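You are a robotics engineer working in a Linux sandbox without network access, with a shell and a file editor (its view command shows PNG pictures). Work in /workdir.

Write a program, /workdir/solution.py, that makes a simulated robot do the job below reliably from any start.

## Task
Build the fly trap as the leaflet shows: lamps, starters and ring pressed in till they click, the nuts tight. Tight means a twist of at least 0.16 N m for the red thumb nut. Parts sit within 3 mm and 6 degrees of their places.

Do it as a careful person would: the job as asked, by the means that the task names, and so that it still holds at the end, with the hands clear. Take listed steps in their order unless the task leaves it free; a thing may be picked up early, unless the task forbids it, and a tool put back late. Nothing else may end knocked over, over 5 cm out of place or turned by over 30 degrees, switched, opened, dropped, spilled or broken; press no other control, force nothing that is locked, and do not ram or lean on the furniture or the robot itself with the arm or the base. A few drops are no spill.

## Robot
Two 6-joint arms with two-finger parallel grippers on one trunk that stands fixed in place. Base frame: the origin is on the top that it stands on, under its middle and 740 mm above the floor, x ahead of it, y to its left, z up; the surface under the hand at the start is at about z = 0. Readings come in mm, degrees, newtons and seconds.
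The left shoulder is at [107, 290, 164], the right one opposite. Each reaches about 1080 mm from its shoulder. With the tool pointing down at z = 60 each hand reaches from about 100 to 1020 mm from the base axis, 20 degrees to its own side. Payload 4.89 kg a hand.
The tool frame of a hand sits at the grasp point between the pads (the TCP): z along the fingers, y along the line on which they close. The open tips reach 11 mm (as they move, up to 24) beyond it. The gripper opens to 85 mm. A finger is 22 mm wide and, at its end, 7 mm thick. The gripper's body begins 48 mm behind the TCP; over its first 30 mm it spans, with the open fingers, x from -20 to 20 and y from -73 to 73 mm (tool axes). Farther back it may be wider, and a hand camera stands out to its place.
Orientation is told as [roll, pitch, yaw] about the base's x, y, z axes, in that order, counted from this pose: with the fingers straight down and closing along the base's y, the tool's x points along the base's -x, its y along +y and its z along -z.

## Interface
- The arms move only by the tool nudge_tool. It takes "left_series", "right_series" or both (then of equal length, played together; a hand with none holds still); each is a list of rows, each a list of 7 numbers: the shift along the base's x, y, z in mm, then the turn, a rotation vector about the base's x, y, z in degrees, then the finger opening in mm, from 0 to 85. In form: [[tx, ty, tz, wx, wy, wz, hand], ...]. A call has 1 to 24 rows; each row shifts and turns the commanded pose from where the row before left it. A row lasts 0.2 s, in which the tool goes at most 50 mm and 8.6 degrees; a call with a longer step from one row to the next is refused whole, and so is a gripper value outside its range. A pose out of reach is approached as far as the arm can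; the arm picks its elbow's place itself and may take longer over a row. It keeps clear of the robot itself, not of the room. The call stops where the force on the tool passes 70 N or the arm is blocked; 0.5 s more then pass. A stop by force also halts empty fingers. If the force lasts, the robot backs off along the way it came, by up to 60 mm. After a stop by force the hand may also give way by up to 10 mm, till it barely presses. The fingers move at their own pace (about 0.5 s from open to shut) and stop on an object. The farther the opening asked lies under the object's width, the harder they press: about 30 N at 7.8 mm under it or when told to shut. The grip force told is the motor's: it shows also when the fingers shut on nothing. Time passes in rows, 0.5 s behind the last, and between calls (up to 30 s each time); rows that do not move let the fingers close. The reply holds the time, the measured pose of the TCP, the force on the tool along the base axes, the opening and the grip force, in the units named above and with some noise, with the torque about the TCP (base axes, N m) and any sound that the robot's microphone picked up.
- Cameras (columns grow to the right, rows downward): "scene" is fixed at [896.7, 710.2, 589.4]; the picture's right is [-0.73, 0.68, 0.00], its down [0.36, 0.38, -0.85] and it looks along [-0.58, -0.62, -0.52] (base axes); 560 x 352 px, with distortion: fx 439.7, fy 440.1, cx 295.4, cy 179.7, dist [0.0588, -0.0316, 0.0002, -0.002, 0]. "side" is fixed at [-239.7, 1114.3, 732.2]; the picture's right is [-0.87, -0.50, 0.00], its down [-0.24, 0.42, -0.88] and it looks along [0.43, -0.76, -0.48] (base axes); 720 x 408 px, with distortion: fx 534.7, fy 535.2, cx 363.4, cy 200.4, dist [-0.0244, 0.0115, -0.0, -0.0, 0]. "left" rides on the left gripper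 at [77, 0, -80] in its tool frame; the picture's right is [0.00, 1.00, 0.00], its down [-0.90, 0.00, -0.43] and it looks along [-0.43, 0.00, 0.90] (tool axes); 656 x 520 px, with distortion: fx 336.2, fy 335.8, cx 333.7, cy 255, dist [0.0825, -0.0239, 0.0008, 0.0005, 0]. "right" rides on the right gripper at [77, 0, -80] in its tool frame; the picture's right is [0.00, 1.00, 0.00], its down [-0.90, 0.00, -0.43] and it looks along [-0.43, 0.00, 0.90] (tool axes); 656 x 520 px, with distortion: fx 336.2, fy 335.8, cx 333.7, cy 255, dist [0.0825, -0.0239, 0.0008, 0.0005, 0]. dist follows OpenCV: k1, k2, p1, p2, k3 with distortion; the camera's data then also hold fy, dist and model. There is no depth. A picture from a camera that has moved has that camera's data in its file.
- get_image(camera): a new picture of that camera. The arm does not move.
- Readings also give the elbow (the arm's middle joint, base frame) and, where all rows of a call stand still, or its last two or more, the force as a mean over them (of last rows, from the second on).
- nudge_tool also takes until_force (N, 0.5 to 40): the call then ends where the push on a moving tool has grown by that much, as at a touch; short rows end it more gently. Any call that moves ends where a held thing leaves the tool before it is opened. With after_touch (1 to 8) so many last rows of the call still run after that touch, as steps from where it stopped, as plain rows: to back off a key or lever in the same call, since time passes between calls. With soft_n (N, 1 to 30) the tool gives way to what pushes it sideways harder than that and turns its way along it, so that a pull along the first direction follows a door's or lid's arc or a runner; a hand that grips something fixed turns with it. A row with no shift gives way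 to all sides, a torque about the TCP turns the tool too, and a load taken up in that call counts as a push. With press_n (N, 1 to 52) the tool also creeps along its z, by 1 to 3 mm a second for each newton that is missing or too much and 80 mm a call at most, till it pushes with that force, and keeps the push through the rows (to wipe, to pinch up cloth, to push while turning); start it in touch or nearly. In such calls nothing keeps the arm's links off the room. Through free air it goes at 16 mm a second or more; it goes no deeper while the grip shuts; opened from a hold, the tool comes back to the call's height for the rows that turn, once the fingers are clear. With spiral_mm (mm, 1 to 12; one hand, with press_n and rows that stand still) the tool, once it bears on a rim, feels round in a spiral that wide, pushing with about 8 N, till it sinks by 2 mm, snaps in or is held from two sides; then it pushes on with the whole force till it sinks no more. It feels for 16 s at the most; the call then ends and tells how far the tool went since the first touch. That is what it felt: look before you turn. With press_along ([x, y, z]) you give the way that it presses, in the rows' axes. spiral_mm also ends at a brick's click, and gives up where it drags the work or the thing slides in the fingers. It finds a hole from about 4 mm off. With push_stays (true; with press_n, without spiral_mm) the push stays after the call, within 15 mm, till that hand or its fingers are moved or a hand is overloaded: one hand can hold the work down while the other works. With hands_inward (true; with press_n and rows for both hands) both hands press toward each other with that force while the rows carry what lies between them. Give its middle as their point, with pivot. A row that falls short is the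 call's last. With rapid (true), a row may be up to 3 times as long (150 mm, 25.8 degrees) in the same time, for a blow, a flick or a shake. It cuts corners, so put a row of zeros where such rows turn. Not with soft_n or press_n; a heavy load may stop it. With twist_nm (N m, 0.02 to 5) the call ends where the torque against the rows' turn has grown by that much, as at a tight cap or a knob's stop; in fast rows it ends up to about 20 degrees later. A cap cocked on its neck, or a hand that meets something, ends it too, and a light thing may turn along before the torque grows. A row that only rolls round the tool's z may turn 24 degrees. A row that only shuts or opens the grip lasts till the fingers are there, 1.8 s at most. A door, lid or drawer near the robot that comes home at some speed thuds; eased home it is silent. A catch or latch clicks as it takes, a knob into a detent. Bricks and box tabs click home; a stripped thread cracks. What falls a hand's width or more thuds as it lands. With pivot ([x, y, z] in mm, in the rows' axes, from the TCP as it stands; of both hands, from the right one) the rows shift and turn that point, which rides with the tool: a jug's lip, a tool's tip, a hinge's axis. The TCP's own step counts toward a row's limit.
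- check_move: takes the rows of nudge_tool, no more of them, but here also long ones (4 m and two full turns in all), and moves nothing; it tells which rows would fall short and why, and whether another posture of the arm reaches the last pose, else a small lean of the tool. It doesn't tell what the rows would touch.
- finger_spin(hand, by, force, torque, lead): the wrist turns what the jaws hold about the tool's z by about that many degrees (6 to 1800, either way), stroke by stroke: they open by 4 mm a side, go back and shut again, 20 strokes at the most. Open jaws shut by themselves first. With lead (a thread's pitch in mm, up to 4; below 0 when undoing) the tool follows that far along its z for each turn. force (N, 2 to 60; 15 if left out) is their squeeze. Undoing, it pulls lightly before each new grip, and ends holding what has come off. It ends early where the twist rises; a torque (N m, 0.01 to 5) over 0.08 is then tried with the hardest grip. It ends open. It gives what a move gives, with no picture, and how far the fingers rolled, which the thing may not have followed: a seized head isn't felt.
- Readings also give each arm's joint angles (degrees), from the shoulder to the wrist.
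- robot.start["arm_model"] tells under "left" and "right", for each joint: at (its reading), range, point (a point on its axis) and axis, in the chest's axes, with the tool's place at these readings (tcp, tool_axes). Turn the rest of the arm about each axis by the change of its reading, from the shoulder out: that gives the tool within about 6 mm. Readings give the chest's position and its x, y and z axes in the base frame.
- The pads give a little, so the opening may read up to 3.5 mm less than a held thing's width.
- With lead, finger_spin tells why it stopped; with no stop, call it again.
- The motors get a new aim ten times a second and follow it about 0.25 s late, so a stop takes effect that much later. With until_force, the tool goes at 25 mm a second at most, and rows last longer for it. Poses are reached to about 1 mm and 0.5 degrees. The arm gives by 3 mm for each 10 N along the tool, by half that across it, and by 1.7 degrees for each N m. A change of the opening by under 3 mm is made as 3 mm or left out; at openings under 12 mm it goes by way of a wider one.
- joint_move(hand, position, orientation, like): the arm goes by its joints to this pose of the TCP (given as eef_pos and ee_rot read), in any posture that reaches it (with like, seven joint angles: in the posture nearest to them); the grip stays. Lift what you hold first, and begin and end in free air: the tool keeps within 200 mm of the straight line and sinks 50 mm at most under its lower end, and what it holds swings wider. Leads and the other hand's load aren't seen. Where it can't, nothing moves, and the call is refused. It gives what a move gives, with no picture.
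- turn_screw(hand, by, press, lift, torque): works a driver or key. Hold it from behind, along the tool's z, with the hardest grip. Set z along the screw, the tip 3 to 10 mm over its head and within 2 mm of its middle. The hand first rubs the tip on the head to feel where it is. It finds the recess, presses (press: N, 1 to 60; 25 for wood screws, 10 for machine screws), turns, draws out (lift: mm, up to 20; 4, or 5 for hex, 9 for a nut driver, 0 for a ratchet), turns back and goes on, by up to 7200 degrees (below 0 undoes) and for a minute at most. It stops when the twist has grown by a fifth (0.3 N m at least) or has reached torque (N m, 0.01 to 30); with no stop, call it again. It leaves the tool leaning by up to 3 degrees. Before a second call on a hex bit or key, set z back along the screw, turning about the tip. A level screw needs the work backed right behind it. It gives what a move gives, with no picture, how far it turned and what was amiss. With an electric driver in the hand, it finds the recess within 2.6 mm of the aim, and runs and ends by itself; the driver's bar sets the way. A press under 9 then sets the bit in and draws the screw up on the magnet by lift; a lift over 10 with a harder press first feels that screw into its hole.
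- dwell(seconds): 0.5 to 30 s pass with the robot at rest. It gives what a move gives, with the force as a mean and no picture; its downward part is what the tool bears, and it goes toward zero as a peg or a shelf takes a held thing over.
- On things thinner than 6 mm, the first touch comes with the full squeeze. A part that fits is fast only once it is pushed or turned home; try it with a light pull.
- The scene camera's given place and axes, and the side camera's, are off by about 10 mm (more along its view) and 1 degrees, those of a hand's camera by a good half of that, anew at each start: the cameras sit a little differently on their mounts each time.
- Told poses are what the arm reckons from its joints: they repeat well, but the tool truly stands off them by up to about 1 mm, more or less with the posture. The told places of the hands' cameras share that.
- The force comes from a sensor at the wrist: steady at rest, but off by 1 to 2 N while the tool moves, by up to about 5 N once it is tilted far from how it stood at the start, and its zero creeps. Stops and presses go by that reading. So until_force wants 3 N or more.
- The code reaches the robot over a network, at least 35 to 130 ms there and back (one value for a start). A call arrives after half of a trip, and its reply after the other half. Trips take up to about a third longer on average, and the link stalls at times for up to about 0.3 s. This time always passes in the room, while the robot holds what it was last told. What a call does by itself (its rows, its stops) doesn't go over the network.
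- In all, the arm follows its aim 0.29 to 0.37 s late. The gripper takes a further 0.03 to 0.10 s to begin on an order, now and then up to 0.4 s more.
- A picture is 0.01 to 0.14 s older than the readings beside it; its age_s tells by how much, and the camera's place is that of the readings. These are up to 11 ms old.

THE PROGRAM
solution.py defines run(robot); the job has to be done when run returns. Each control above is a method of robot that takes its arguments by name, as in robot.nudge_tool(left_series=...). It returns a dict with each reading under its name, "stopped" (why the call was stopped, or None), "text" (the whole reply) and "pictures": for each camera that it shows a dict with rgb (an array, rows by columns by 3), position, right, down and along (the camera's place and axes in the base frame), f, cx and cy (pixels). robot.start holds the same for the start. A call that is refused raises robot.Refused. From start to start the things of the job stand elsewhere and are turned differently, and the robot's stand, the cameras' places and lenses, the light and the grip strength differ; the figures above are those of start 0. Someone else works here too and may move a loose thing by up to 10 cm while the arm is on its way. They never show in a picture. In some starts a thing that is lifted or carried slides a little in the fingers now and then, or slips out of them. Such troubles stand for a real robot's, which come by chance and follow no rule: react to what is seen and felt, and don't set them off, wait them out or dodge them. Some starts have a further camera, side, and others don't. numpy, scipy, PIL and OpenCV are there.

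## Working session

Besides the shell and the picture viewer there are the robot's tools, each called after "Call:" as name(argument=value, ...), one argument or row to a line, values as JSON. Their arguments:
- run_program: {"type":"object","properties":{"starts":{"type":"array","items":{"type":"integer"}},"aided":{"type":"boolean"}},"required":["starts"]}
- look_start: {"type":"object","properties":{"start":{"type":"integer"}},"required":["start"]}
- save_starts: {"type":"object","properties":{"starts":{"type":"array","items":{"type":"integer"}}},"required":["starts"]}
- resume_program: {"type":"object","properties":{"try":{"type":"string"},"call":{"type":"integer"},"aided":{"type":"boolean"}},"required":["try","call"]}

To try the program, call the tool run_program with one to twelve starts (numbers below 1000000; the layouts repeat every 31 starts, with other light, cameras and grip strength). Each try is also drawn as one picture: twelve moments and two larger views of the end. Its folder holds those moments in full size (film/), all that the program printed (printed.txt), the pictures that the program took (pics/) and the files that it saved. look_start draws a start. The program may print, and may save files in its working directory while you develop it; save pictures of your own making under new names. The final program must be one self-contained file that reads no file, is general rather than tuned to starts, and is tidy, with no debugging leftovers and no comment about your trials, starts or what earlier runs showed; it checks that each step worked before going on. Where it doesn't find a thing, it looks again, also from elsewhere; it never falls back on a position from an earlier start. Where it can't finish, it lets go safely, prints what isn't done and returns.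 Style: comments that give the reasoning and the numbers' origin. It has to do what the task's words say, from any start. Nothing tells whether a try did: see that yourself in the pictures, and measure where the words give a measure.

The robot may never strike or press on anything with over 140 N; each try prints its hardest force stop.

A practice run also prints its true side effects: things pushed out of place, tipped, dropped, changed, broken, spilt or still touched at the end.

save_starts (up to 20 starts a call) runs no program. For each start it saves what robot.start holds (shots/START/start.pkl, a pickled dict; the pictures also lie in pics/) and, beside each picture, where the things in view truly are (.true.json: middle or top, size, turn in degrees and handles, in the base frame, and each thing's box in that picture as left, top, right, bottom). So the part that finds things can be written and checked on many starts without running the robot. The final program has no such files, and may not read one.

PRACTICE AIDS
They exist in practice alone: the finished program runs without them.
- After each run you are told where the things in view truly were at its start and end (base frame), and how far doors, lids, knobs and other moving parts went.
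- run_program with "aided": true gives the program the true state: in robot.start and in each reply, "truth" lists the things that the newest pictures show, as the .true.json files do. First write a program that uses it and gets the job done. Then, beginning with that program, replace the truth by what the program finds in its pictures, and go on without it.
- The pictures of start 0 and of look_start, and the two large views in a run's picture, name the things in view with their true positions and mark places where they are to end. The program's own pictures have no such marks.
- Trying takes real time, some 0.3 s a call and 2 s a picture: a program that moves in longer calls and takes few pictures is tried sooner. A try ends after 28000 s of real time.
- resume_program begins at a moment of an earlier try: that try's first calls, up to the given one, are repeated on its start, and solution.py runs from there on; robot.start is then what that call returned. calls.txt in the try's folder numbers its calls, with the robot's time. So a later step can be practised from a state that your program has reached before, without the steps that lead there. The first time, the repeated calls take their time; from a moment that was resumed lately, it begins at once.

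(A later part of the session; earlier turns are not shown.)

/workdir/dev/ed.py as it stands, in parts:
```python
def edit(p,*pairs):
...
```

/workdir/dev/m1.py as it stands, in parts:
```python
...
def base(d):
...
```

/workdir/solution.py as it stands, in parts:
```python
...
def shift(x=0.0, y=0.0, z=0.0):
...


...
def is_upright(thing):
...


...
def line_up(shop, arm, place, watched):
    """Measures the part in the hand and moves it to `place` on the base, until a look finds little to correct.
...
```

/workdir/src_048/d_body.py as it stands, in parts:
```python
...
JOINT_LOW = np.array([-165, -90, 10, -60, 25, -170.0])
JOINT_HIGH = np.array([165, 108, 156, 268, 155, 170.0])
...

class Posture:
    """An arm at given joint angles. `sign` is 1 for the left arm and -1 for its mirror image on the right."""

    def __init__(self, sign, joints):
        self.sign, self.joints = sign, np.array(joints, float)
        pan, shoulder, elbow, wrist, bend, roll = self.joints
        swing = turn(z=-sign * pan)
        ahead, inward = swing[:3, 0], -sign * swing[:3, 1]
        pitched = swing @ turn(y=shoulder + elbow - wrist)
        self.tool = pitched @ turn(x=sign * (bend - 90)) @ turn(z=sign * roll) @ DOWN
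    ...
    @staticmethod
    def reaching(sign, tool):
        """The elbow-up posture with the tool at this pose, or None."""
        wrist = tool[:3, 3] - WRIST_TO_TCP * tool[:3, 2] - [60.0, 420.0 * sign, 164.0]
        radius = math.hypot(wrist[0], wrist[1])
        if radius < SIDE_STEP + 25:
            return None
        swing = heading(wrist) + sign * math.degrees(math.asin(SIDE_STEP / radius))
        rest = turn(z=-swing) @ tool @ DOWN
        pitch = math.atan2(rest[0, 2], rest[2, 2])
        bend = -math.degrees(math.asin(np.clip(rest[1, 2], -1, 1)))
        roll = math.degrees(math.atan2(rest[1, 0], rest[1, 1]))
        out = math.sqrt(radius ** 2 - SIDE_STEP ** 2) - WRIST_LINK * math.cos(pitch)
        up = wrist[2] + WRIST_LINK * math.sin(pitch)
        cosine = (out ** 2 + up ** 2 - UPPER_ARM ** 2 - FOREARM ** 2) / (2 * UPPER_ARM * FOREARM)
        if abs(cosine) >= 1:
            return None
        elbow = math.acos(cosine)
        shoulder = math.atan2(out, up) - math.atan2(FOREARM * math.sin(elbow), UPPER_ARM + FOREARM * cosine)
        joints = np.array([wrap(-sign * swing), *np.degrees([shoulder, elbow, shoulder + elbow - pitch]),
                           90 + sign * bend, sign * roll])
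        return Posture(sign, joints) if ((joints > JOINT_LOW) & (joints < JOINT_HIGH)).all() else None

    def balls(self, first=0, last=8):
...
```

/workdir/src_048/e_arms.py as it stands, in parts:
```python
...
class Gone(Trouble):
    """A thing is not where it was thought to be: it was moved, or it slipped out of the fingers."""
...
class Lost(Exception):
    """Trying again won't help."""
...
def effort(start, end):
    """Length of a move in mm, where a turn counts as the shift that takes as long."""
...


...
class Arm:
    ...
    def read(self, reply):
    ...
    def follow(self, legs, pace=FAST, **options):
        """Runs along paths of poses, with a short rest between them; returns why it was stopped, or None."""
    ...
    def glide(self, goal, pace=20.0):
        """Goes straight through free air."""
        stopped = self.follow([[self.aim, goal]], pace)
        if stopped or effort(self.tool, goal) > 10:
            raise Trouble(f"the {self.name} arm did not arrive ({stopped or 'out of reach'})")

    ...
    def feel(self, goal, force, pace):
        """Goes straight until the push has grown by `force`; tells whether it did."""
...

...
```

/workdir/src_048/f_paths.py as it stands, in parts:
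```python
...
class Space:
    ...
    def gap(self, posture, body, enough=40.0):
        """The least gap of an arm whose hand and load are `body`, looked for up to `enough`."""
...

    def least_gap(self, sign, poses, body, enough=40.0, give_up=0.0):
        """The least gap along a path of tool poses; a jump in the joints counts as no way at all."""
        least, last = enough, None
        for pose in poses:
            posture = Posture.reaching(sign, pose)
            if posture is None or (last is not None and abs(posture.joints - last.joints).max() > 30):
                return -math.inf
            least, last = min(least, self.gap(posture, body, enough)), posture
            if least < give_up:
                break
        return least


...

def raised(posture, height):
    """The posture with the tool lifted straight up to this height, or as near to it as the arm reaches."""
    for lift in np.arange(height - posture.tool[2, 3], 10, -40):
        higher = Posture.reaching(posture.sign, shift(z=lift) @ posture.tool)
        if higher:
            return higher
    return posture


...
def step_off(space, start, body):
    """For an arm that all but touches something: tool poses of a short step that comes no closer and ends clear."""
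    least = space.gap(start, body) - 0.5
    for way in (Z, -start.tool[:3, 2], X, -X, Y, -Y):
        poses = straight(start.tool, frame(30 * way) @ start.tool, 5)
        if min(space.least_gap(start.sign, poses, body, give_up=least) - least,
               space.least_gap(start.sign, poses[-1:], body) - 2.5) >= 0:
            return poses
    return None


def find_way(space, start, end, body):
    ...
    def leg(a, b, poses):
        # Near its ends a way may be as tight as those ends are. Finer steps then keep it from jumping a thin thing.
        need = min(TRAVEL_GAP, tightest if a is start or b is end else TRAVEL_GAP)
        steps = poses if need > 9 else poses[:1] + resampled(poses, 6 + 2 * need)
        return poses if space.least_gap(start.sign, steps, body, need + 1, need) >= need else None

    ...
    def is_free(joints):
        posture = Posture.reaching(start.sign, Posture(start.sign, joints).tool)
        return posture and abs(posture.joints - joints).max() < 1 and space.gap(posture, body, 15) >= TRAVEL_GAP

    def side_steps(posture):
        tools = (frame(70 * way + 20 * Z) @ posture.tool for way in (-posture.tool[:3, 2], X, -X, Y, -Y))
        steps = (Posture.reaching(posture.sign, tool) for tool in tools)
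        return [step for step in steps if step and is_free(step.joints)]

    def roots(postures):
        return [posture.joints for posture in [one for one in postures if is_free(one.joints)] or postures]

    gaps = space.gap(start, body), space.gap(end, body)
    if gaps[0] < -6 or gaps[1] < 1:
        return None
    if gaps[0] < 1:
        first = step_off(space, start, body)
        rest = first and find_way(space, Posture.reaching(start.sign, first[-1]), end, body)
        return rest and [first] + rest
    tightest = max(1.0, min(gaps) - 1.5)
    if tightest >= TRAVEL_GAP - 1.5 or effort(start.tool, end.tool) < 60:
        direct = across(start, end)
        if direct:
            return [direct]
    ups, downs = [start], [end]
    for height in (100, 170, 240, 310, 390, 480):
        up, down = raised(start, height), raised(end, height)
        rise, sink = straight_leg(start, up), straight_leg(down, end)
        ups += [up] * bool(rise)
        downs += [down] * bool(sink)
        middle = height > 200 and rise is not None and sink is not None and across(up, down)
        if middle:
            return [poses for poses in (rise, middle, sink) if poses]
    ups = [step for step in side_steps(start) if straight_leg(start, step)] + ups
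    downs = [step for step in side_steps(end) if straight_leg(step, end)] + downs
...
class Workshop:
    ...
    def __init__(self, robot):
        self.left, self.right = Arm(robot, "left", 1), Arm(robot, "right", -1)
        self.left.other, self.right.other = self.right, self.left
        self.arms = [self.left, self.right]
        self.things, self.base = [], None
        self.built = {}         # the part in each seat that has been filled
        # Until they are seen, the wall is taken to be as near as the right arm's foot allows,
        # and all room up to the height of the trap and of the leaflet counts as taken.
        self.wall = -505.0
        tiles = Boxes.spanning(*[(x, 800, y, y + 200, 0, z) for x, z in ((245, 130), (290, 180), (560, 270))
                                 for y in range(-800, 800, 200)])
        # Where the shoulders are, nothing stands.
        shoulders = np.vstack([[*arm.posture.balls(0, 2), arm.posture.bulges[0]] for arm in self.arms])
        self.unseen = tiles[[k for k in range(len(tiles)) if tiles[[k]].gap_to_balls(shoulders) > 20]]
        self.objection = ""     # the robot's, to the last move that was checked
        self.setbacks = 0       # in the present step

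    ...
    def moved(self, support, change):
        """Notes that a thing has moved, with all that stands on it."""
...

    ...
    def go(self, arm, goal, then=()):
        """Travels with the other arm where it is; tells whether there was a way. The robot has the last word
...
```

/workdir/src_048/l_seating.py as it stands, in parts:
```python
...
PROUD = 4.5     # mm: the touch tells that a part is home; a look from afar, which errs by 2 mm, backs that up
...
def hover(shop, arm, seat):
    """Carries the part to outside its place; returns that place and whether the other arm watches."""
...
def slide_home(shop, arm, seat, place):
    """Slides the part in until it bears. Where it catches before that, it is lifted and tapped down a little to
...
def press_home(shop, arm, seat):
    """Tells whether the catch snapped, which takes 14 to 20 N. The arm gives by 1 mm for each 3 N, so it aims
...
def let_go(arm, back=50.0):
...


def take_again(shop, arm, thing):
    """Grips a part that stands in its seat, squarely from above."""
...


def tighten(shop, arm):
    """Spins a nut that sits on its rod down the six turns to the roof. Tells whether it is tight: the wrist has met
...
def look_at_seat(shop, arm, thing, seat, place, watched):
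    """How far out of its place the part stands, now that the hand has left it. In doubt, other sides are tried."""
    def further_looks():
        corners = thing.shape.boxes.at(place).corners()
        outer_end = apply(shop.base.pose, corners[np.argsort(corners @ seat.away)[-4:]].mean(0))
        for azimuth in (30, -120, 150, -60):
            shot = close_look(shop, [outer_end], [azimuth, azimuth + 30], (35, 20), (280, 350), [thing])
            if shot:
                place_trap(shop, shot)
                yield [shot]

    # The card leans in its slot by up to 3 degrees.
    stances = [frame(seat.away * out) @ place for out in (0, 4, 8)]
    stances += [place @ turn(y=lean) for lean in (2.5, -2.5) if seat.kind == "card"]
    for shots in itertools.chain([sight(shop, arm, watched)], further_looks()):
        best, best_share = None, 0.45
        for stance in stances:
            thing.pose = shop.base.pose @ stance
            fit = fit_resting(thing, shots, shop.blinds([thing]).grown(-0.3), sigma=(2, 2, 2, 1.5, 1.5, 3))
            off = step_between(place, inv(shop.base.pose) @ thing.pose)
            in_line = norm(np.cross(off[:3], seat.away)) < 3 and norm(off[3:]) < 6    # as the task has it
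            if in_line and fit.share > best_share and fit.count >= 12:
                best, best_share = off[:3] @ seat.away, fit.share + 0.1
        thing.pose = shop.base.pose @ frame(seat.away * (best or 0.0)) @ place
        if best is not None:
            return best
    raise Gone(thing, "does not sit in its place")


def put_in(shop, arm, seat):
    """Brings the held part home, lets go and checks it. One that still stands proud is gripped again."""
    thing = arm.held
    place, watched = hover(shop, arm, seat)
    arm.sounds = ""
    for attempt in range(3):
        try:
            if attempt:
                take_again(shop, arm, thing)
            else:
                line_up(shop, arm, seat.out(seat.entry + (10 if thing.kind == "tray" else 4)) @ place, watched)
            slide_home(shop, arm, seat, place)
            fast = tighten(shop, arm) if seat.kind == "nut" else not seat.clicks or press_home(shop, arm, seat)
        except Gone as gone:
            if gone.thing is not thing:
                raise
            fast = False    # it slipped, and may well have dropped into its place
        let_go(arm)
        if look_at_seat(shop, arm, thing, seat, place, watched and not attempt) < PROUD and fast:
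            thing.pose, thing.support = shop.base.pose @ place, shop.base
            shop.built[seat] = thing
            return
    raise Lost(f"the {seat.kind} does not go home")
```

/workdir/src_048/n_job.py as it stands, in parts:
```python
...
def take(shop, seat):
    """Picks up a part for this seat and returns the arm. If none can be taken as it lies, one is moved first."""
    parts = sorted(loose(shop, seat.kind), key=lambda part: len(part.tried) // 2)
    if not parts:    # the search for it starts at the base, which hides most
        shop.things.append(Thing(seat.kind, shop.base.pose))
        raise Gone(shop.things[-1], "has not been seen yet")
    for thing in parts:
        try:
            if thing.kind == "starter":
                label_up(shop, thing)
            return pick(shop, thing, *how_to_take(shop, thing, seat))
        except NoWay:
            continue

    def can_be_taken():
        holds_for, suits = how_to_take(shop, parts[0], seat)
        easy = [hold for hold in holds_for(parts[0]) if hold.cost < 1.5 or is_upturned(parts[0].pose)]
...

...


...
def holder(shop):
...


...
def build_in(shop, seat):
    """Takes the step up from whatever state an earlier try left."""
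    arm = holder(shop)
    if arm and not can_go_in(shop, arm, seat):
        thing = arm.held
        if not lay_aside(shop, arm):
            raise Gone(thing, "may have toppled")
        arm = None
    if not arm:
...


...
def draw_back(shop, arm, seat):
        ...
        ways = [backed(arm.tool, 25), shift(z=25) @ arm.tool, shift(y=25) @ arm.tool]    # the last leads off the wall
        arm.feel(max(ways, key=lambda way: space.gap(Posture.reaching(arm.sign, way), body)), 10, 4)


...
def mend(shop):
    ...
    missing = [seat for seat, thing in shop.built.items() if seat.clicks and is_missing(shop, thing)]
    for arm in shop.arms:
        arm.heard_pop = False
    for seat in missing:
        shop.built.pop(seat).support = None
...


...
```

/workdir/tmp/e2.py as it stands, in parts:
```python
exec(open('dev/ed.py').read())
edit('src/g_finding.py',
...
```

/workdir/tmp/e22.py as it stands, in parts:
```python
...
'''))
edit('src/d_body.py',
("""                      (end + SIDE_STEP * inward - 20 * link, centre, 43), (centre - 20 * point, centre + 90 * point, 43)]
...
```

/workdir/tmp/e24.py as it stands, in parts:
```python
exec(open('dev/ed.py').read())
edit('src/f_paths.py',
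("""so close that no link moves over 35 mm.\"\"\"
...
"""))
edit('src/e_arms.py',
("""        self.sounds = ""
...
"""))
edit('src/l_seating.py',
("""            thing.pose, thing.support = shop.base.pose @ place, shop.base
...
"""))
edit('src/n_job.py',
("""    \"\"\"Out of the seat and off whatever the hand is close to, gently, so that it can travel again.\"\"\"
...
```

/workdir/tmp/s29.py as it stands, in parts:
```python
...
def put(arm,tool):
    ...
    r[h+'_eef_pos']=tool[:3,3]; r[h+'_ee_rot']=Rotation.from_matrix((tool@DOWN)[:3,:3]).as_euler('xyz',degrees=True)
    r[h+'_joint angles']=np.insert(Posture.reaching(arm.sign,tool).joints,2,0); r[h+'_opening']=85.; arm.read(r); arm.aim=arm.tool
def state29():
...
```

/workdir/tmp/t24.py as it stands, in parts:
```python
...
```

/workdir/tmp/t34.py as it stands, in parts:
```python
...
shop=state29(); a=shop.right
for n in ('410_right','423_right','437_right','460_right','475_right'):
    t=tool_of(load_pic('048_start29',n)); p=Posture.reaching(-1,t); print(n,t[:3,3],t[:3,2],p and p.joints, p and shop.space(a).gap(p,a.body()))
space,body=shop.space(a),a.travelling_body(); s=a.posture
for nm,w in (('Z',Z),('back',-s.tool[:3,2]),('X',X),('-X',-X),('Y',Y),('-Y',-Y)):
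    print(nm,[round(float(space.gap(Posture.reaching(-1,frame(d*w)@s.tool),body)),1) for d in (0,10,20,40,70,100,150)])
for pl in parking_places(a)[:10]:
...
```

```bash
cd /workdir && rm -rf src_pre49 && cp -r src src_pre49 && cat > tmp/e49.py <<'E'
exec(open('dev/ed.py').read())
edit('src/d_body.py',
('''class Posture:
''','''def overrun(joints):
    """By how many degrees the worst joint is past its limit; below 0 while all are within theirs."""
    return np.maximum(JOINT_LOW - joints, joints - JOINT_HIGH).max()


class Posture:
'''),
('''    def reaching(sign, tool):
        """The elbow-up posture with the tool at this pose, or None."""''',
'''    def reaching(sign, tool, slack=0.0):
        """The elbow-up posture with the tool at this pose, or None. Its joints may pass their limits by `slack`."""'''),
('''        return Posture(sign, joints) if ((joints > JOINT_LOW) & (joints < JOINT_HIGH)).all() else None
''','''        return Posture(sign, joints) if overrun(joints) < slack else None

    def slack(self):
        """An arm comes to rest half a degree off its aim, maybe past a limit. Its way on may lie as far out."""
        return max(0.0, overrun(self.joints) + 1)
'''))
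edit('src/f_paths.py',
('''enough=40.0, give_up=0.0):''','''enough=40.0, give_up=0.0, slack=0.0):'''),
('''            posture = Posture.reaching(sign, pose)
''','''            posture = Posture.reaching(sign, pose, slack)
'''),
('def raised(posture, height):','def raised(posture, height, slack):'),
('shift(z=lift) @ posture.tool)','shift(z=lift) @ posture.tool, slack)'),
('''    least = space.gap(start, body) - 0.5
''','''    least, slack = space.gap(start, body) - 0.5, start.slack()
'''),
('give_up=least) - least,','give_up=least, slack=slack) - least,'),
('poses[-1:], body) - 2.5)','poses[-1:], body, slack=slack) - 2.5)'),
('body, need + 1, need) >= need','body, need + 1, need, slack) >= need'),
('Posture(start.sign, joints).tool)','Posture(start.sign, joints).tool, slack)'),
('Posture.reaching(posture.sign, tool) for tool in tools','Posture.reaching(posture.sign, tool, slack) for tool in tools'),
('''    gaps = space.gap(start, body), space.gap(end, body)
''','''    gaps, slack = (space.gap(start, body), space.gap(end, body)), start.slack()
'''),
('Posture.reaching(start.sign, first[-1]), end','Posture.reaching(start.sign, first[-1], slack), end'),
('raised(start, height), raised(end, height)','raised(start, height, slack), raised(end, height, slack)'),
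('''        self.built = {}         # the part in each seat that has been filled
''','''        self.built = {}         # the part in each seat that has been filled
        self.unchecked = {}     # by seat: how a part was let go there, until a look has passed it
'''))
edit('src/e_arms.py',
('''        """Goes straight through free air."""
        stopped = self.follow([[self.aim, goal]], pace)
        if stopped or effort(self.tool, goal) > 10:
''','''        """Goes straight through free air. A move that ends short, with nothing in its way, gets a second go."""
        stopped = self.follow([[self.aim, goal]], pace)
        if not stopped and effort(self.tool, goal) > 10:
            stopped = self.follow([[self.aim, goal]], pace)
        if stopped or effort(self.tool, goal) > 10:
'''))
s=open('src/l_seating.py').read()
i=s.index('def put_in(')
s=s[:i]+'''def drive_home(shop, arm, thing, seat, place, watched):
    """Takes the part the last of the way, as it is held or gripped anew, and lets go of it."""
    try:
        if arm.held:
            line_up(shop, arm, seat.out(seat.entry + (10 if thing.kind == "tray" else 4)) @ place, watched)
        else:
            take_again(shop, arm, thing)
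            del shop.unchecked[seat]
        slide_home(shop, arm, seat, place)
        fast = tighten(shop, arm) if seat.kind == "nut" else not seat.clicks or press_home(shop, arm, seat)
    except Gone as gone:
        if gone.thing is not thing:
            raise
        fast = False    # it slipped, and may well have dropped into its place
    shop.unchecked[seat] = arm, thing, place, fast
    let_go(arm)


def check_in(shop, seat, watched=False):
    """Looks at the part that was let go in this seat. One that stands proud, or is not fast, is gripped again."""
    for attempt in range(3):
        arm, thing, place, fast = shop.unchecked[seat]
        out = look_at_seat(shop, arm, thing, seat, place, watched and not attempt)
        if out is None:
            del shop.unchecked[seat]
            raise Gone(thing, "does not sit in its place")
        if out < PROUD and fast:
            del shop.unchecked[seat]
            thing.pose, thing.support = shop.base.pose @ place, shop.base
            shop.built[seat] = thing
            return
        if attempt < 2:
            drive_home(shop, arm, thing, seat, place, False)
    raise Lost(f"the {seat.kind} does not go home")


def put_in(shop, arm, seat):
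    """Brings the held part home, lets go and checks it."""
    thing = arm.held
    place, watched = hover(shop, arm, seat)
    arm.sounds = ""
    drive_home(shop, arm, thing, seat, place, watched)
    check_in(shop, seat, watched)
'''
open('src/l_seating.py','w').write(s)
edit('src/l_seating.py',
('''    """How far out of its place the part stands, now that the hand has left it. In doubt, other sides are tried."""''',
'''    """How far out of its place the part stands, now that the hand has left it, or None if it isn't there.
    In doubt, other sides are tried."""'''),
('''            return best
    raise Gone(thing, "does not sit in its place")
''','''            return best
    return None
'''))
edit('src/n_job.py',
('''key=lambda part: len(part.tried) // 2)''','''key=lambda part: (len(part.tried) // 2, not is_upright(part)))'''),
('''    """Picks up a part for this seat and returns the arm. If none can be taken as it lies, one is moved first."""''',
'''    """Picks up a part for this seat and returns the arm. One that stands goes first, as it is easily knocked over.
    If none can be taken as it lies, one is moved."""'''),
('''    arm = holder(shop)
    if arm and not can_go_in''','''    arm = holder(shop)
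    if seat in shop.unchecked and not arm:
        check_in(shop, seat)
        return
    shop.unchecked.pop(seat, None)
    if arm and not can_go_in'''),
('''        arm.feel(max(ways, key=lambda way: space.gap(Posture.reaching(arm.sign, way), body)), 10, 4)
''','''        gaps = [space.gap(Posture.reaching(arm.sign, way, arm.posture.slack()), body) for way in ways]
        arm.feel(ways[np.argmax(gaps)], 10, 4)
'''),
('''    for arm in shop.arms:
        arm.heard_pop = False
''','''    shop.unchecked.clear()    # the pop may as well have come from the part that was just let go
    for arm in shop.arms:
        arm.heard_pop = False
'''))
E
python tmp/e49.py && python dev/build.py && awk 'length>120' solution.py; python -m pyflakes solution.py 2>&1 | head; sed -i 's/Posture.reaching(arm.sign,tool).joints/Posture.reaching(arm.sign,tool,3).joints/' tmp/s29.py; sed -i 's/Posture.reaching(-1,t)/Posture.reaching(-1,t,3)/; s/@s.tool),body/@s.tool,3),body/' tmp/t34.py; timeout 200 python tmp/t34.py; sed -n 1,80p dev/rand.py; grep -n "put_in\|def dry" -A3 dev/dry*.py | head -60
```

```text
built 2641 lines
python3.13: No module named pyflakes
410_right [300.92 -52.22 321.91] [ 0.    0.7  -0.71] [ 13.89 -28.46 128.31 113.33  46.95  19.5 ] 40.0
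423_right [ 368.95 -212.91  123.2 ] [-0. -0. -1.] [ 12.76 -10.82 134.29 123.44  90.07 -76.29] 3.8432849598833094
437_right [ 368.34 -215.56  127.51] [-0.    0.02 -1.  ] [ 11.35 -11.98 134.42 122.43  88.64 -78.18] 2.1535157740954425
460_right [ 506.16 -147.06  187.31] [-0.64 -0.   -0.77] [  12.74   26.76   79.09   66.84   81.96 -170.05] 38.56796106045533
475_right [ 506.16 -147.06  187.31] [-0.64 -0.   -0.77] [  12.74   26.76   79.09   66.84   81.96 -170.05] 38.57077949626094
Z [38.6, 38.6, 38.7, 38.8, 40.0, 40.0, 40.0]
back [38.6, 38.6, 38.6, 38.6, 38.6, 38.7, 40.0]
X [38.6, 38.5, 38.5, 27.5, 19.8, 1.8, -26.8]
-X [38.6, 38.6, 38.7, 30.9, 25.6, 26.0, 33.7]
Y [38.6, 40.0, 40.0, 40.0, 40.0, 40.0, 40.0]
-Y [38.6, 28.6, 18.6, -1.4, -inf, -inf, -inf]
[ -10.  -20.   95.   75.   90. -100.] 40 1 0.03
[ -10.  -35.  115.   80.   90. -100.] 40 1 0.03
[ -10.    5.   70.   75.   90. -100.] 40 2 0.05
[ -10.  -20.   52.   32.   90. -100.] 40 1 0.03
[ -10.   -8.   36.   28.   90. -100.] 40 1 0.03
[  15.  -20.   95.   75.   90. -100.] 40 1 0.03
[  15.  -35.  115.   80.   90. -100.] 40 1 0.03
[  15.    5.   70.   75.   90. -100.] 40 1 0.03
[  15.  -20.   52.   32.   90. -100.] 40 1 0.04
[  15.   -8.   36.   28.   90. -100.] 40 1 0.03
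"""random-layout planner test: python dev/rand.py seed0 seed1"""
exec(open('/workdir/dev/dry.py').read().split("if __name__")[0])
STATES=[r.split('/')[-2] for r in sorted(glob.glob('/workdir/runs/024*/state_before0.pkl'))]
def layout(seed):
    g=np.random.default_rng(seed); shop=offline(STATES[seed%len(STATES)],'before0')
    small=[t for k in ('tray','lamp','starter','nut','ring') for t in loose(shop,k)]
    for t in small: shop.things.remove(t)
    cols=np.vstack([a.posture.balls(0,1) for a in shop.arms]); by=shop.base.pose[1,3]
    for t in small:
        side=-1 if t.kind in('tray','nut') else 1
        while True:
            x=g.normal(230,130) if g.random()<0.75 else g.uniform(20,680); y=by+side*g.normal(280,170)
            m=t.middle(); pose=shift(x,y)@turn(z=g.uniform(0,360))@shift(-m[0],-m[1])@t.pose; b=t.shape.boxes.at(pose)
            if 10<x<690 and not (abs(y)>400 and x<160) and b.gap(sum((o.boxes() for o in shop.things[1:]),MAST),19)>15 and b.gap_to_balls(cols)>15 and shop.wall+60<y<shop.wall+1240 and b.gap(sum((o.boxes() for o in shop.things),MAST),9)>1 and b.gap_to_balls(cols)>4: break
        t.pose=t.rested=pose; shop.things.append(t)
    return shop
_lu=label_up
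def label_up(shop,t):
    global LABEL
    want=not hasattr(t,'seen'); n=[0]; t.seen=1; keep=t.pose
    _lu(shop,t); t.pose=keep if not want else t.pose
if __name__=='__main__':
    for seed in range(int(sys.argv[1]),int(sys.argv[2])):
        try:
            r=dry(layout(seed)); _print(seed,r[:3],[n for n in r[3] if not n.startswith('moved') and 'moved first' not in n],sum('moved first' in n for n in r[3]),flush=True)
        except Exception: _print(seed,traceback.format_exc()[-600:],flush=True)
dev/dry.py:38:def dry(shop,first=0,last=99):
dev/dry.py-39-    NOTES.clear(); t0=time.time(); k=first
dev/dry.py-40-    for a in shop.arms: setattr(a.robot,a.name+'_width',a.hold.width if a.held else 0)
dev/dry.py-41-    try:
```

```bash
cd /workdir && sed -n 1,150p src/j_picking.py
```

```text
# ----------------------------------------------------------------------------
# Picking up, and passing from hand to hand
# ----------------------------------------------------------------------------
STAND_OFF = 60.0    # mm back from a grasp, where the hand takes its last look


def empty_hand(opening):
    return finger_boxes(opening) + hand_boxes(opening)


def backed(tool, distance):
    return tool @ shift(z=-distance)


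def foot_room(tool, opening):
    """How far the hand stays from the axes of the arms' feet. The robot refuses to go under some 88 to 100 mm."""
    axes = np.array([(60, y, z, 0) for y in (420, -420) for z in (0, 20, 40, 60)])
    return empty_hand(opening).at(tool).gap_to_balls(axes)


def lifted(tool, thing):
    """Straight up out of a rack. Off the table, a leaning hand also draws away from what it leans to avoid."""
    return frame(42 * Z if thing.support else 30 * Z - 18 * tool[:3, 2] * [1, 1, 0]) @ tool


def plan_pick(shop, thing, holds, suits):
    """Each (arm, hold) that is free to take the thing and `suits` what follows, the cheapest first."""
    options = []
    for arm in shop.arms:
        # The holds themselves keep the tips off the table, so it is lowered out of the reckoning here.
        space = shop.space(arm, [thing], other_gives_way=True, top=-5.0)
        for hold in holds:
            tool = hold.tool(thing)
            posture = Posture.reaching(arm.sign, tool)
            gap = space.gap(posture, empty_hand(hold.opening), 6)
            if gap > 1.0 and foot_room(tool, hold.opening) > 88:
                stretch = abs(posture.joints[2] - 100) / 25 + max(0, abs(posture.joints[5]) - 110) / 20
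                crowding = max(0, 100 - foot_room(tool, hold.opening)) / 1.5
                repeats = sum(user is arm and effort(used.pose, hold.pose) < 40 for user, used in thing.tried)
                cost = hold.cost + stretch + crowding + 1.5 * repeats + (6 - gap)
                options.append((cost, len(options), arm, hold, space))
    for _, _, arm, hold, space in sorted(options):
        tool, hand = hold.tool(thing), empty_hand(hold.opening)
        # The hand comes in along its fingers or, where that is barred, the way that it will leave.
        for hold.way_in in (-Z, unit(apply(inv(tool), lifted(tool, thing)[:3, 3]))):
            way = straight(tool, hold.tool(thing, STAND_OFF), 12) + straight(tool, lifted(tool, thing), 15)
            postures = [Posture.reaching(arm.sign, pose) for pose in way]
            if all(space.gap(posture, hand, 2) > 1.0 for posture in postures):
                if any(shop.parkings(arm, postures[::2], hand)) and suits(arm, hold):
                    yield arm, hold
                break


def look_again(shop, thing, shot, least_share=0.5):
    """Corrects a resting thing's pose from a close shot; tells whether it is still about there.
    A panel seen edge on could be anywhere along its slot, so a part in a rack is first placed by the rack."""
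    searches, rack = [(5, 6)], thing.support
    if rack:
        seen = Thing(rack.kind, rack.pose)
        fit = fit_resting(seen, [shot], shop.blinds([rack]).grown(-0.5), 5, 3)
        if fit.count >= 25 and fit.share < 0.4:
            return False
        shop.moved(rack, seen.pose @ inv(rack.pose) if fit.count >= 25 else STANDING)
        searches.insert(0, (2, 1, (1.5, 1.5, 0.4, 0.15, 0.15, 1.5)))
    for search in searches:
        seen = Thing(thing.kind, thing.pose)
        fit = fit_resting(seen, [shot], shop.blinds([thing]), *search)
        if fit.count >= 12 and fit.share > least_share:
            thing.pose = seen.pose
            return True
    return False


def lies_otherwise(shop, thing, shot):
    """From afar a tray or a nut looks much the same either way up, and an arm may have hidden the tray's handle.
    A close shot shows the rim, the cone and the handle. Tells whether the pose had to be changed."""
    def weighed(way):
        fit = fit_resting(way, [shot], shop.blinds([thing]), 5, 6)
        return fit.evidence, fit.share

    if thing.kind not in UPTURNED:
        return False
    over = UPTURNED[thing.kind]
    flips = (STANDING, over if is_upright(thing) else inv(over))
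    angles = (0, 90, 180, 270) if thing.kind == "tray" else (0,)
    ways = [Thing(thing.kind, moved_about(thing.pose[:3, 3], (0, 0, 0, 0, 0, angle)) @ thing.pose @ flip)
            for angle in angles for flip in flips]
    evidence, shares = np.transpose([weighed(way) for way in ways])
    evidence[0] += 3    # what was thought so far wins a near tie
    best = np.argmax(evidence)
    changed = best > 0 and shares[best] > 0.65
    if changed:
        thing.pose = thing.rested = ways[best].pose
    return changed


def grasp(arm, thing, hold):
    """From the stand-off pose: goes in, shuts the fingers, and checks that they stopped on the part."""
    tool = hold.tool(thing)
    arm.glide(hold.tool(thing, 28))
    touched = arm.feel(tool, 6, 4)
    if effort(arm.tool, tool) > (3 if touched else 8):
        arm.glide(hold.tool(thing, STAND_OFF))
        raise Trouble(f"the fingers were stopped on their way to the {thing.kind}")
    arm.open_to(0)
    # The pads give, so the opening reads up to 3.5 mm under the width.
    if not max(0.4, hold.width - 4.5) < arm.opening < hold.width + 2:
        arm.open_to(hold.opening)
        arm.glide(hold.tool(thing, STAND_OFF))
        raise Trouble(f"the fingers did not close on the {thing.kind}")
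    arm.held, arm.grip, arm.hold = thing, squared(inv(arm.tool) @ thing.pose, hold), hold


def approach(shop, thing, holds, suits):
    """Brings a hand to the stand-off pose of a hold; returns that arm and hold."""
    for arm, hold in itertools.islice(plan_pick(shop, thing, holds, suits), 14):
        tool = hold.tool(thing)
        arm.asked = hold.opening
        try:
            shop.travel(arm, hold.tool(thing, STAND_OFF), then=[tool, lifted(tool, thing)])
            return arm, hold
        except NoWay:
            continue
    raise NoWay(f"no hand can get at the {thing.kind}")


def pick(shop, thing, holds_for, suits):
    """Takes the thing up and returns the arm that has it."""
    for _ in range(4):
        arm, hold = approach(shop, thing, holds_for(thing), suits)
        tool, axes, shot = hold.tool(thing), thing.pose[:3, :3], arm.look()
        if lies_otherwise(shop, thing, shot):
            raise Trouble(f"the {thing.kind} lies otherwise than it seemed from afar")
        if not look_again(shop, thing, shot):
            raise Gone(thing, "is not where it was")
        if thing.kind in ("nut", "starter") and abs(axes[2, 2]) > 0.95:    # round, so the fit's turn means nothing
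            thing.pose = frame(thing.pose[:3, 3], axes)
        if effort(tool, hold.tool(thing)) < 25:
            thing.rested = thing.pose
            thing.tried.append((arm, hold))
            try:
                grasp(arm, thing, hold)
            except Trouble as trouble:
                if len(thing.tried) % 3 == 0:    # this close view misleads, so it is sought afresh from elsewhere
                    raise Gone(thing, "keeps evading the fingers") from trouble
                raise
            arm.glide(lifted(arm.tool, thing), 6)
            return arm
    raise Trouble(f"the {thing.kind} does not stay put")
```

```bash
cd /workdir && cat > tmp/e49b.py <<'E'
exec(open('dev/ed.py').read())
edit('src/l_seating.py',
('''            take_again(shop, arm, thing)
            del shop.unchecked[seat]
''','''            take_again(shop, arm, thing)
'''),
('''        if out is None:
            del shop.unchecked[seat]
            raise Gone(thing, "does not sit in its place")
        if out < PROUD and fast:
            del shop.unchecked[seat]
''','''        del shop.unchecked[seat]
        if out is None:
            raise Gone(thing, "does not sit in its place")
        if out < PROUD and fast:
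'''))
edit('src/n_job.py',
('''    arm = holder(shop)
    if seat in shop.unchecked and not arm:
        check_in(shop, seat)
        return
    shop.unchecked.pop(seat, None)
    if arm and''','''    if seat in shop.unchecked:
        check_in(shop, seat)
        return
    arm = holder(shop)
    if arm and'''))
E
python tmp/e49b.py && python dev/build.py && awk 'length>120' solution.py; cat dev/dry.py; nproc; for r in 048_start21 048_start27 048_start28 048_start29; do (timeout 200 python tmp/t24.py $r > tmp/dry_$r.txt 2>&1 &) ; done; sleep 45; head -5 tmp/dry_048_start2*.txt | cut -c1-400
```

```text
built 2638 lines
"""Planner-only dry run: python dev/dry.py RUN STATE [first seat] ; vision is stubbed, the robot is kinematic."""
exec(open('/workdir/dev/dv.py').read())
import time,traceback,types
_print=print; V=False; NOTES=[]
def print(*a): NOTES.append(' '.join(map(str,a))); V and _print(*a)
class Fit:
    def __init__(s,jobs,sigma,sweep=None,start=None): s.values=np.zeros(len(sigma)); s.share=0.95; s.count=100; s.evidence=50
def _look(self):
    s=types.SimpleNamespace(eye=self.tool@MOUNT,tool=self.tool,opening=self.opening)
    s.robot=(self.posture.boxes()[:5]+self.other.posture.boxes()+(finger_boxes(self.opening)+hand_boxes(self.opening)[:-1]).at(self.tool)+empty_hand(self.other.opening).at(self.other.tool))
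    s.project=lambda p:p[:,:2]; s.colours=lambda p:np.ones((1,p.shape[1],3))*np.where(np.arange(p.shape[1])%10==0,2,1)[None,:,None]**np.array([LABEL(),0,0])
    return s
Arm.look=_look
RNG=np.random.default_rng(0)
def LABEL(): return int(RNG.integers(2))
_grasp=grasp
def grasp(arm,thing,hold):
    setattr(arm.robot,arm.name+'_width',hold.width); _grasp(arm,thing,hold)
_drag=slide_out
def slide_out(shop,thing,r):
    m=thing.middle(); shop.left.robot.left_width=shop.left.robot.right_width=0; _drag(shop,thing,r); print('pushed',thing.kind,m.round(),thing.middle().round())
def advance(shop,arm,seat,to,force,pace):
    out=still_out(shop,arm,seat); stop=0 if force>20 else seat.bears
    if force>20: arm.sounds+='snap'
    if out>max(to,stop)+0.01: arm.follow([[arm.aim,frame(shop.base.pose[:3,:3]@seat.away*(max(to,stop)-out))@arm.aim]],8)
    return to<stop
def find_again(shop,thing): pass
Fake.finger_spin=lambda s,**k: dict(s.start,**{'stopped':'twist','fingers rolled':0})
_set=set_down
def set_down(shop,arm,spots):
    t=arm.held; r=t.rested; _set(shop,arm,spots); print('moved',t.kind,'from',r[:2,3].round(),'to',t.pose[:2,3].round())
_nudge=Arm.nudge; WORST=[]
def _n2(self,steps,**o):
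    r=_nudge(self,steps,**o)
    if Posture.reaching(self.sign,self.tool) is None: print('UNREACHABLE',self.name,self.tool[:3,3],[f.name for f in traceback.extract_stack()[-6:-1]])
    return r
Arm.nudge=_n2
def dry(shop,first=0,last=99):
    NOTES.clear(); t0=time.time(); k=first
    for a in shop.arms: setattr(a.robot,a.name+'_width',a.hold.width if a.held else 0)
    try:
        homes=[(b,b.pose) for b in loose(shop,'block')]
        for k,seat in list(enumerate(SEATS))[first:last]:
            t=time.time(); insist(shop,seat,build_in,seat)
            for b,h in homes*(k==0): insist(shop,seat,put_back,b,h)
            if time.time()-t>15: print(f'slow {k} {seat.kind} {time.time()-t:.0f}s')
            V and _print(k,seat.kind,round(time.time()-t,1))
        clear_hands(shop); ok=True
    except (Trouble,Lost) as t: print('STOP',k,t); ok=False
    return ok,round(time.time()-t0),shop.left.robot.rows//5,list(NOTES)
if __name__=='__main__':
    V=True
    _print(dry(offline(sys.argv[1],sys.argv[2]),*map(int,sys.argv[3:])))
2
==> tmp/dry_048_start21.txt <==

==> tmp/dry_048_start27.txt <==

==> tmp/dry_048_start28.txt <==

==> tmp/dry_048_start29.txt <==
```

```bash
cd /workdir && for d in runs/04[5-8]_start*; do echo "$d $(stat -c %y $d/calls.txt | cut -c12-19) first:$(ls -tr $d/pics | head -1 | xargs -I{} stat -c %y $d/pics/{} | cut -c12-19) last:$(ls -t $d/pics | head -1 | xargs -I{} stat -c %y $d/pics/{} | cut -c12-19) sol:$(stat -c %y $d/solution.py | cut -c12-19) n=$(wc -l < $d/calls.txt) pics=$(ls $d/pics/*.png | wc -l)"; done; head -5 tmp/dry_048_start2*.txt | cut -c1-400
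```

```text
runs/045_start100 00:00:00 first:00:00:00 last:00:00:00 sol:22:13:35 n=520 pics=30
runs/046_start101 00:00:00 first:00:00:00 last:00:00:00 sol:22:39:22 n=982 pics=180
runs/046_start102 00:00:00 first:00:00:00 last:00:00:00 sol:22:38:58 n=972 pics=179
runs/046_start103 00:00:00 first:00:00:00 last:00:00:00 sol:22:39:23 n=953 pics=178
runs/046_start105 00:00:00 first:00:00:00 last:00:00:00 sol:22:39:20 n=918 pics=174
runs/046_start106 00:00:00 first:00:00:00 last:00:00:00 sol:22:38:56 n=203 pics=33
runs/046_start107 00:00:00 first:00:00:00 last:00:00:00 sol:22:39:52 n=981 pics=181
runs/046_start108 00:00:00 first:00:00:00 last:00:00:00 sol:22:38:57 n=883 pics=171
runs/046_start49 00:00:00 first:00:00:00 last:00:00:00 sol:22:39:48 n=909 pics=174
runs/046_start50 00:00:00 first:00:00:00 last:00:00:00 sol:22:39:49 n=909 pics=172
runs/046_start51 00:00:00 first:00:00:00 last:00:00:00 sol:22:39:45 n=913 pics=175
runs/046_start78 00:00:00 first:00:00:00 last:00:00:00 sol:22:38:57 n=1084 pics=192
runs/046_start79 00:00:00 first:00:00:00 last:00:00:00 sol:22:39:18 n=894 pics=172
runs/047_start106 00:00:00 first:00:00:00 last:00:00:00 sol:00:16:52 n=176 pics=13
runs/048_start21 00:00:00 first:00:00:00 last:00:00:00 sol:00:26:37 n=281 pics=60
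runs/048_start22 00:00:00 first:00:00:00 last:00:00:00 sol:00:27:08 n=916 pics=174
runs/048_start23 00:00:00 first:00:00:00 last:00:00:00 sol:00:27:10 n=909 pics=173
runs/048_start24 00:00:00 first:00:00:00 last:00:00:00 sol:00:27:09 n=898 pics=171
runs/048_start25 00:00:00 first:00:00:00 last:00:00:00 sol:00:27:44 n=933 pics=174
runs/048_start26 00:00:00 first:00:00:00 last:00:00:00 sol:00:26:35 n=880 pics=170
runs/048_start27 00:00:00 first:00:00:00 last:00:00:00 sol:00:27:37 n=429 pics=81
runs/048_start28 00:00:00 first:00:00:00 last:00:00:00 sol:00:27:04 n=263 pics=59
runs/048_start29 00:00:00 first:00:00:00 last:00:00:00 sol:00:26:31 n=492 pics=84
runs/048_start30 00:00:00 first:00:00:00 last:00:00:00 sol:00:26:34 n=934 pics=174
==> tmp/dry_048_start21.txt <==

==> tmp/dry_048_start27.txt <==

==> tmp/dry_048_start28.txt <==

==> tmp/dry_048_start29.txt <==
```

```bash
cd /workdir && sleep 60; head -5 tmp/dry_048_start2*.txt | cut -c1-400; cat src/g_finding.py | sed -n 1,60p; cat runs/048_start21/printed.txt runs/048_start28/printed.txt | head -30
```

```text
==> tmp/dry_048_start21.txt <==
048_start21 (True, 70, 586) []
all 125
('approach', '<-6', 'free', 'plain', False) 1
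('approach', '<1', 'free', 'plain', True) 1
('approach', 'free', '<14', 'rrt (True, True, True, True)', True) 1

==> tmp/dry_048_start27.txt <==
048_start27 (True, 68, 653) []
all 138
('approach', 'free', 'free', 'rrt (True, True, True, True)', True) 8
('approach', 'free', 'free', 'rrt None', False) 1
('hand_over', '<14', 'free', 'rrt (True, True, True, True)', True) 1

==> tmp/dry_048_start28.txt <==
048_start28 (True, 72, 581) ['slow 3 starter 17s']
all 118
('approach', 'free', '<14', 'rrt (True, True, True, True)', True) 2
('approach', 'free', '<14', 'rrt None', False) 1
('approach', 'free', 'free', 'rrt (True, True, True, True)', True) 4

==> tmp/dry_048_start29.txt <==
048_start29 (True, 58, 629) []
all 115
('approach', '<-6', 'free', 'plain', False) 1
('approach', '<14', 'free', 'rrt (True, True, True, True)', True) 1
('approach', '<4', 'free', 'plain', True) 1
# ----------------------------------------------------------------------------
# Finding things: colour on a map of the table gives a guess, the edges give the pose
# ----------------------------------------------------------------------------
# Hue range (degrees) and saturation range of each material, once the table has been balanced to grey.
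COLOURS = {"red": (-12, 10, 0.35, 1), "orange": (13, 26, 0.55, 1), "wood": (26, 38, 0.3, 0.8),
           "green": (120, 165, 0.25, 1), "blue": (218, 250, 0.14, 1), "cream": (5, 55, 0.06, 0.2)}
STANDING = np.eye(4)
# How a dropped part lies on its head. The tray then rests on its far rim and on its taller handle.
UPTURNED = {"tray": shift(z=18.4) @ turn(y=1.9) @ turn(x=180), "nut": shift(z=15) @ turn(x=180)}


def lying(tilt, at, height):
    """A part on its side, tipped by `tilt`, with the point `at` mm up its axis this high over the origin."""
    return shift(z=height) @ turn(y=tilt) @ shift(z=-at)


# Each way in which a thing may rest on the table, with the colour that it is known by and the pieces that have it.
# A dropped post may land on its foot, on its side, or with one end on a board.
LOOKS = [
    ("base", STANDING, "cream", [17]), ("roof", STANDING, "cream", [0]), ("easel", STANDING, "cream", [0]),
    *[(kind, STANDING, "wood", [0]) for kind in ("panel rack", "post rack", "panel board", "post board", "block")],
    ("tray", STANDING, "orange", [0, 1]), ("tray", UPTURNED["tray"], "orange", [0, 1]),
    ("nut", STANDING, "red", [0]), ("nut", lying(90, 7.5, 11.6), "red", [0]),
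    ("starter", lying(90, 18, 10.5), "green", [0]), ("starter", STANDING, "green", [0]),
    ("lamp", lying(93, 64, 7.6), "blue", [2, 3]), ("lamp", STANDING, "blue", [2, 3]),
    ("ring", lying(101.5, 33, 5.8), "dark", [0, 1, 2]),
    ("post", STANDING, "bore", [1]), ("post", lying(90, 56, 10), "metal", [4]),
    ("post", lying(79, 56, 20), "metal", [4]),
]


def covered(shot, boxes):
    """Mask of the picture's pixels that these boxes cover."""
    mask = np.zeros((shot.height, shot.width), np.uint8)
    lattice = np.array(list(itertools.product(np.linspace(-1, 1, 4), repeat=3)))
    seen = boxes.at(inv(shot.eye))
    for middle, half, axes in zip(seen.middles, seen.halves, seen.axes):
        points = (lattice * half) @ axes.T + middle
        points = points[points[:, 2] > 8]
        if len(points) > 2:
            cv2.fillConvexPoly(mask, cv2.convexHull(np.rint(shot.pixels(points)).astype(np.int32)), 1)
    return mask > 0


def colour_votes(shot, colour):
    """For each pixel: 1 where it has this colour, -1 on the bare table, 0 on anything else."""
    hue, saturation, value = cv2.split(cv2.cvtColor(cv2.GaussianBlur(shot.rgb, (0, 0), 0.7), cv2.COLOR_RGB2HSV))
    if colour == "dark":
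        has = (value < 0.55) & (saturation < 0.3)
    elif colour == "bore":    # a small black spot in a light face
        has = cv2.morphologyEx(value, cv2.MORPH_BLACKHAT, np.ones((15, 15))) > 0.55
    elif colour == "metal":    # grey like the table, but lighter than all around it; a groove is bridged
        around = cv2.medianBlur(np.clip(100 * value, 1, 255).astype(np.uint8), 51) / 100
        ridges = ((value > 1.1 * around) & (saturation < 0.2)).astype(np.uint8)
        has = cv2.morphologyEx(ridges, cv2.MORPH_CLOSE, np.ones((9, 9))) > 0
    else:
        first, last, least, most = COLOURS[colour]
        has = ((hue - first) % 360 < last - first) & (saturation > least) & (saturation <= most)
        has &= value > (0.85 if colour == "cream" else 0.2)
    return np.where(has, 1, np.where((saturation < 0.1) & (value > 0.6), -1, 0)).astype(np.float32)
lamp: the lamp has not been seen yet
Stopped: the lamp is nowhere to be seen. Not done: lamp, starter, starter, card, post, post, post, post, wide grille, wide grille, narrow grille, narrow grille, roof, nut, nut, nut, nut, ring.
lamp: the lamp has not been seen yet
Stopped: the lamp is nowhere to be seen. Not done: lamp, starter, starter, card, post, post, post, post, wide grille, wide grille, narrow grille, narrow grille, roof, nut, nut, nut, nut, ring.
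```

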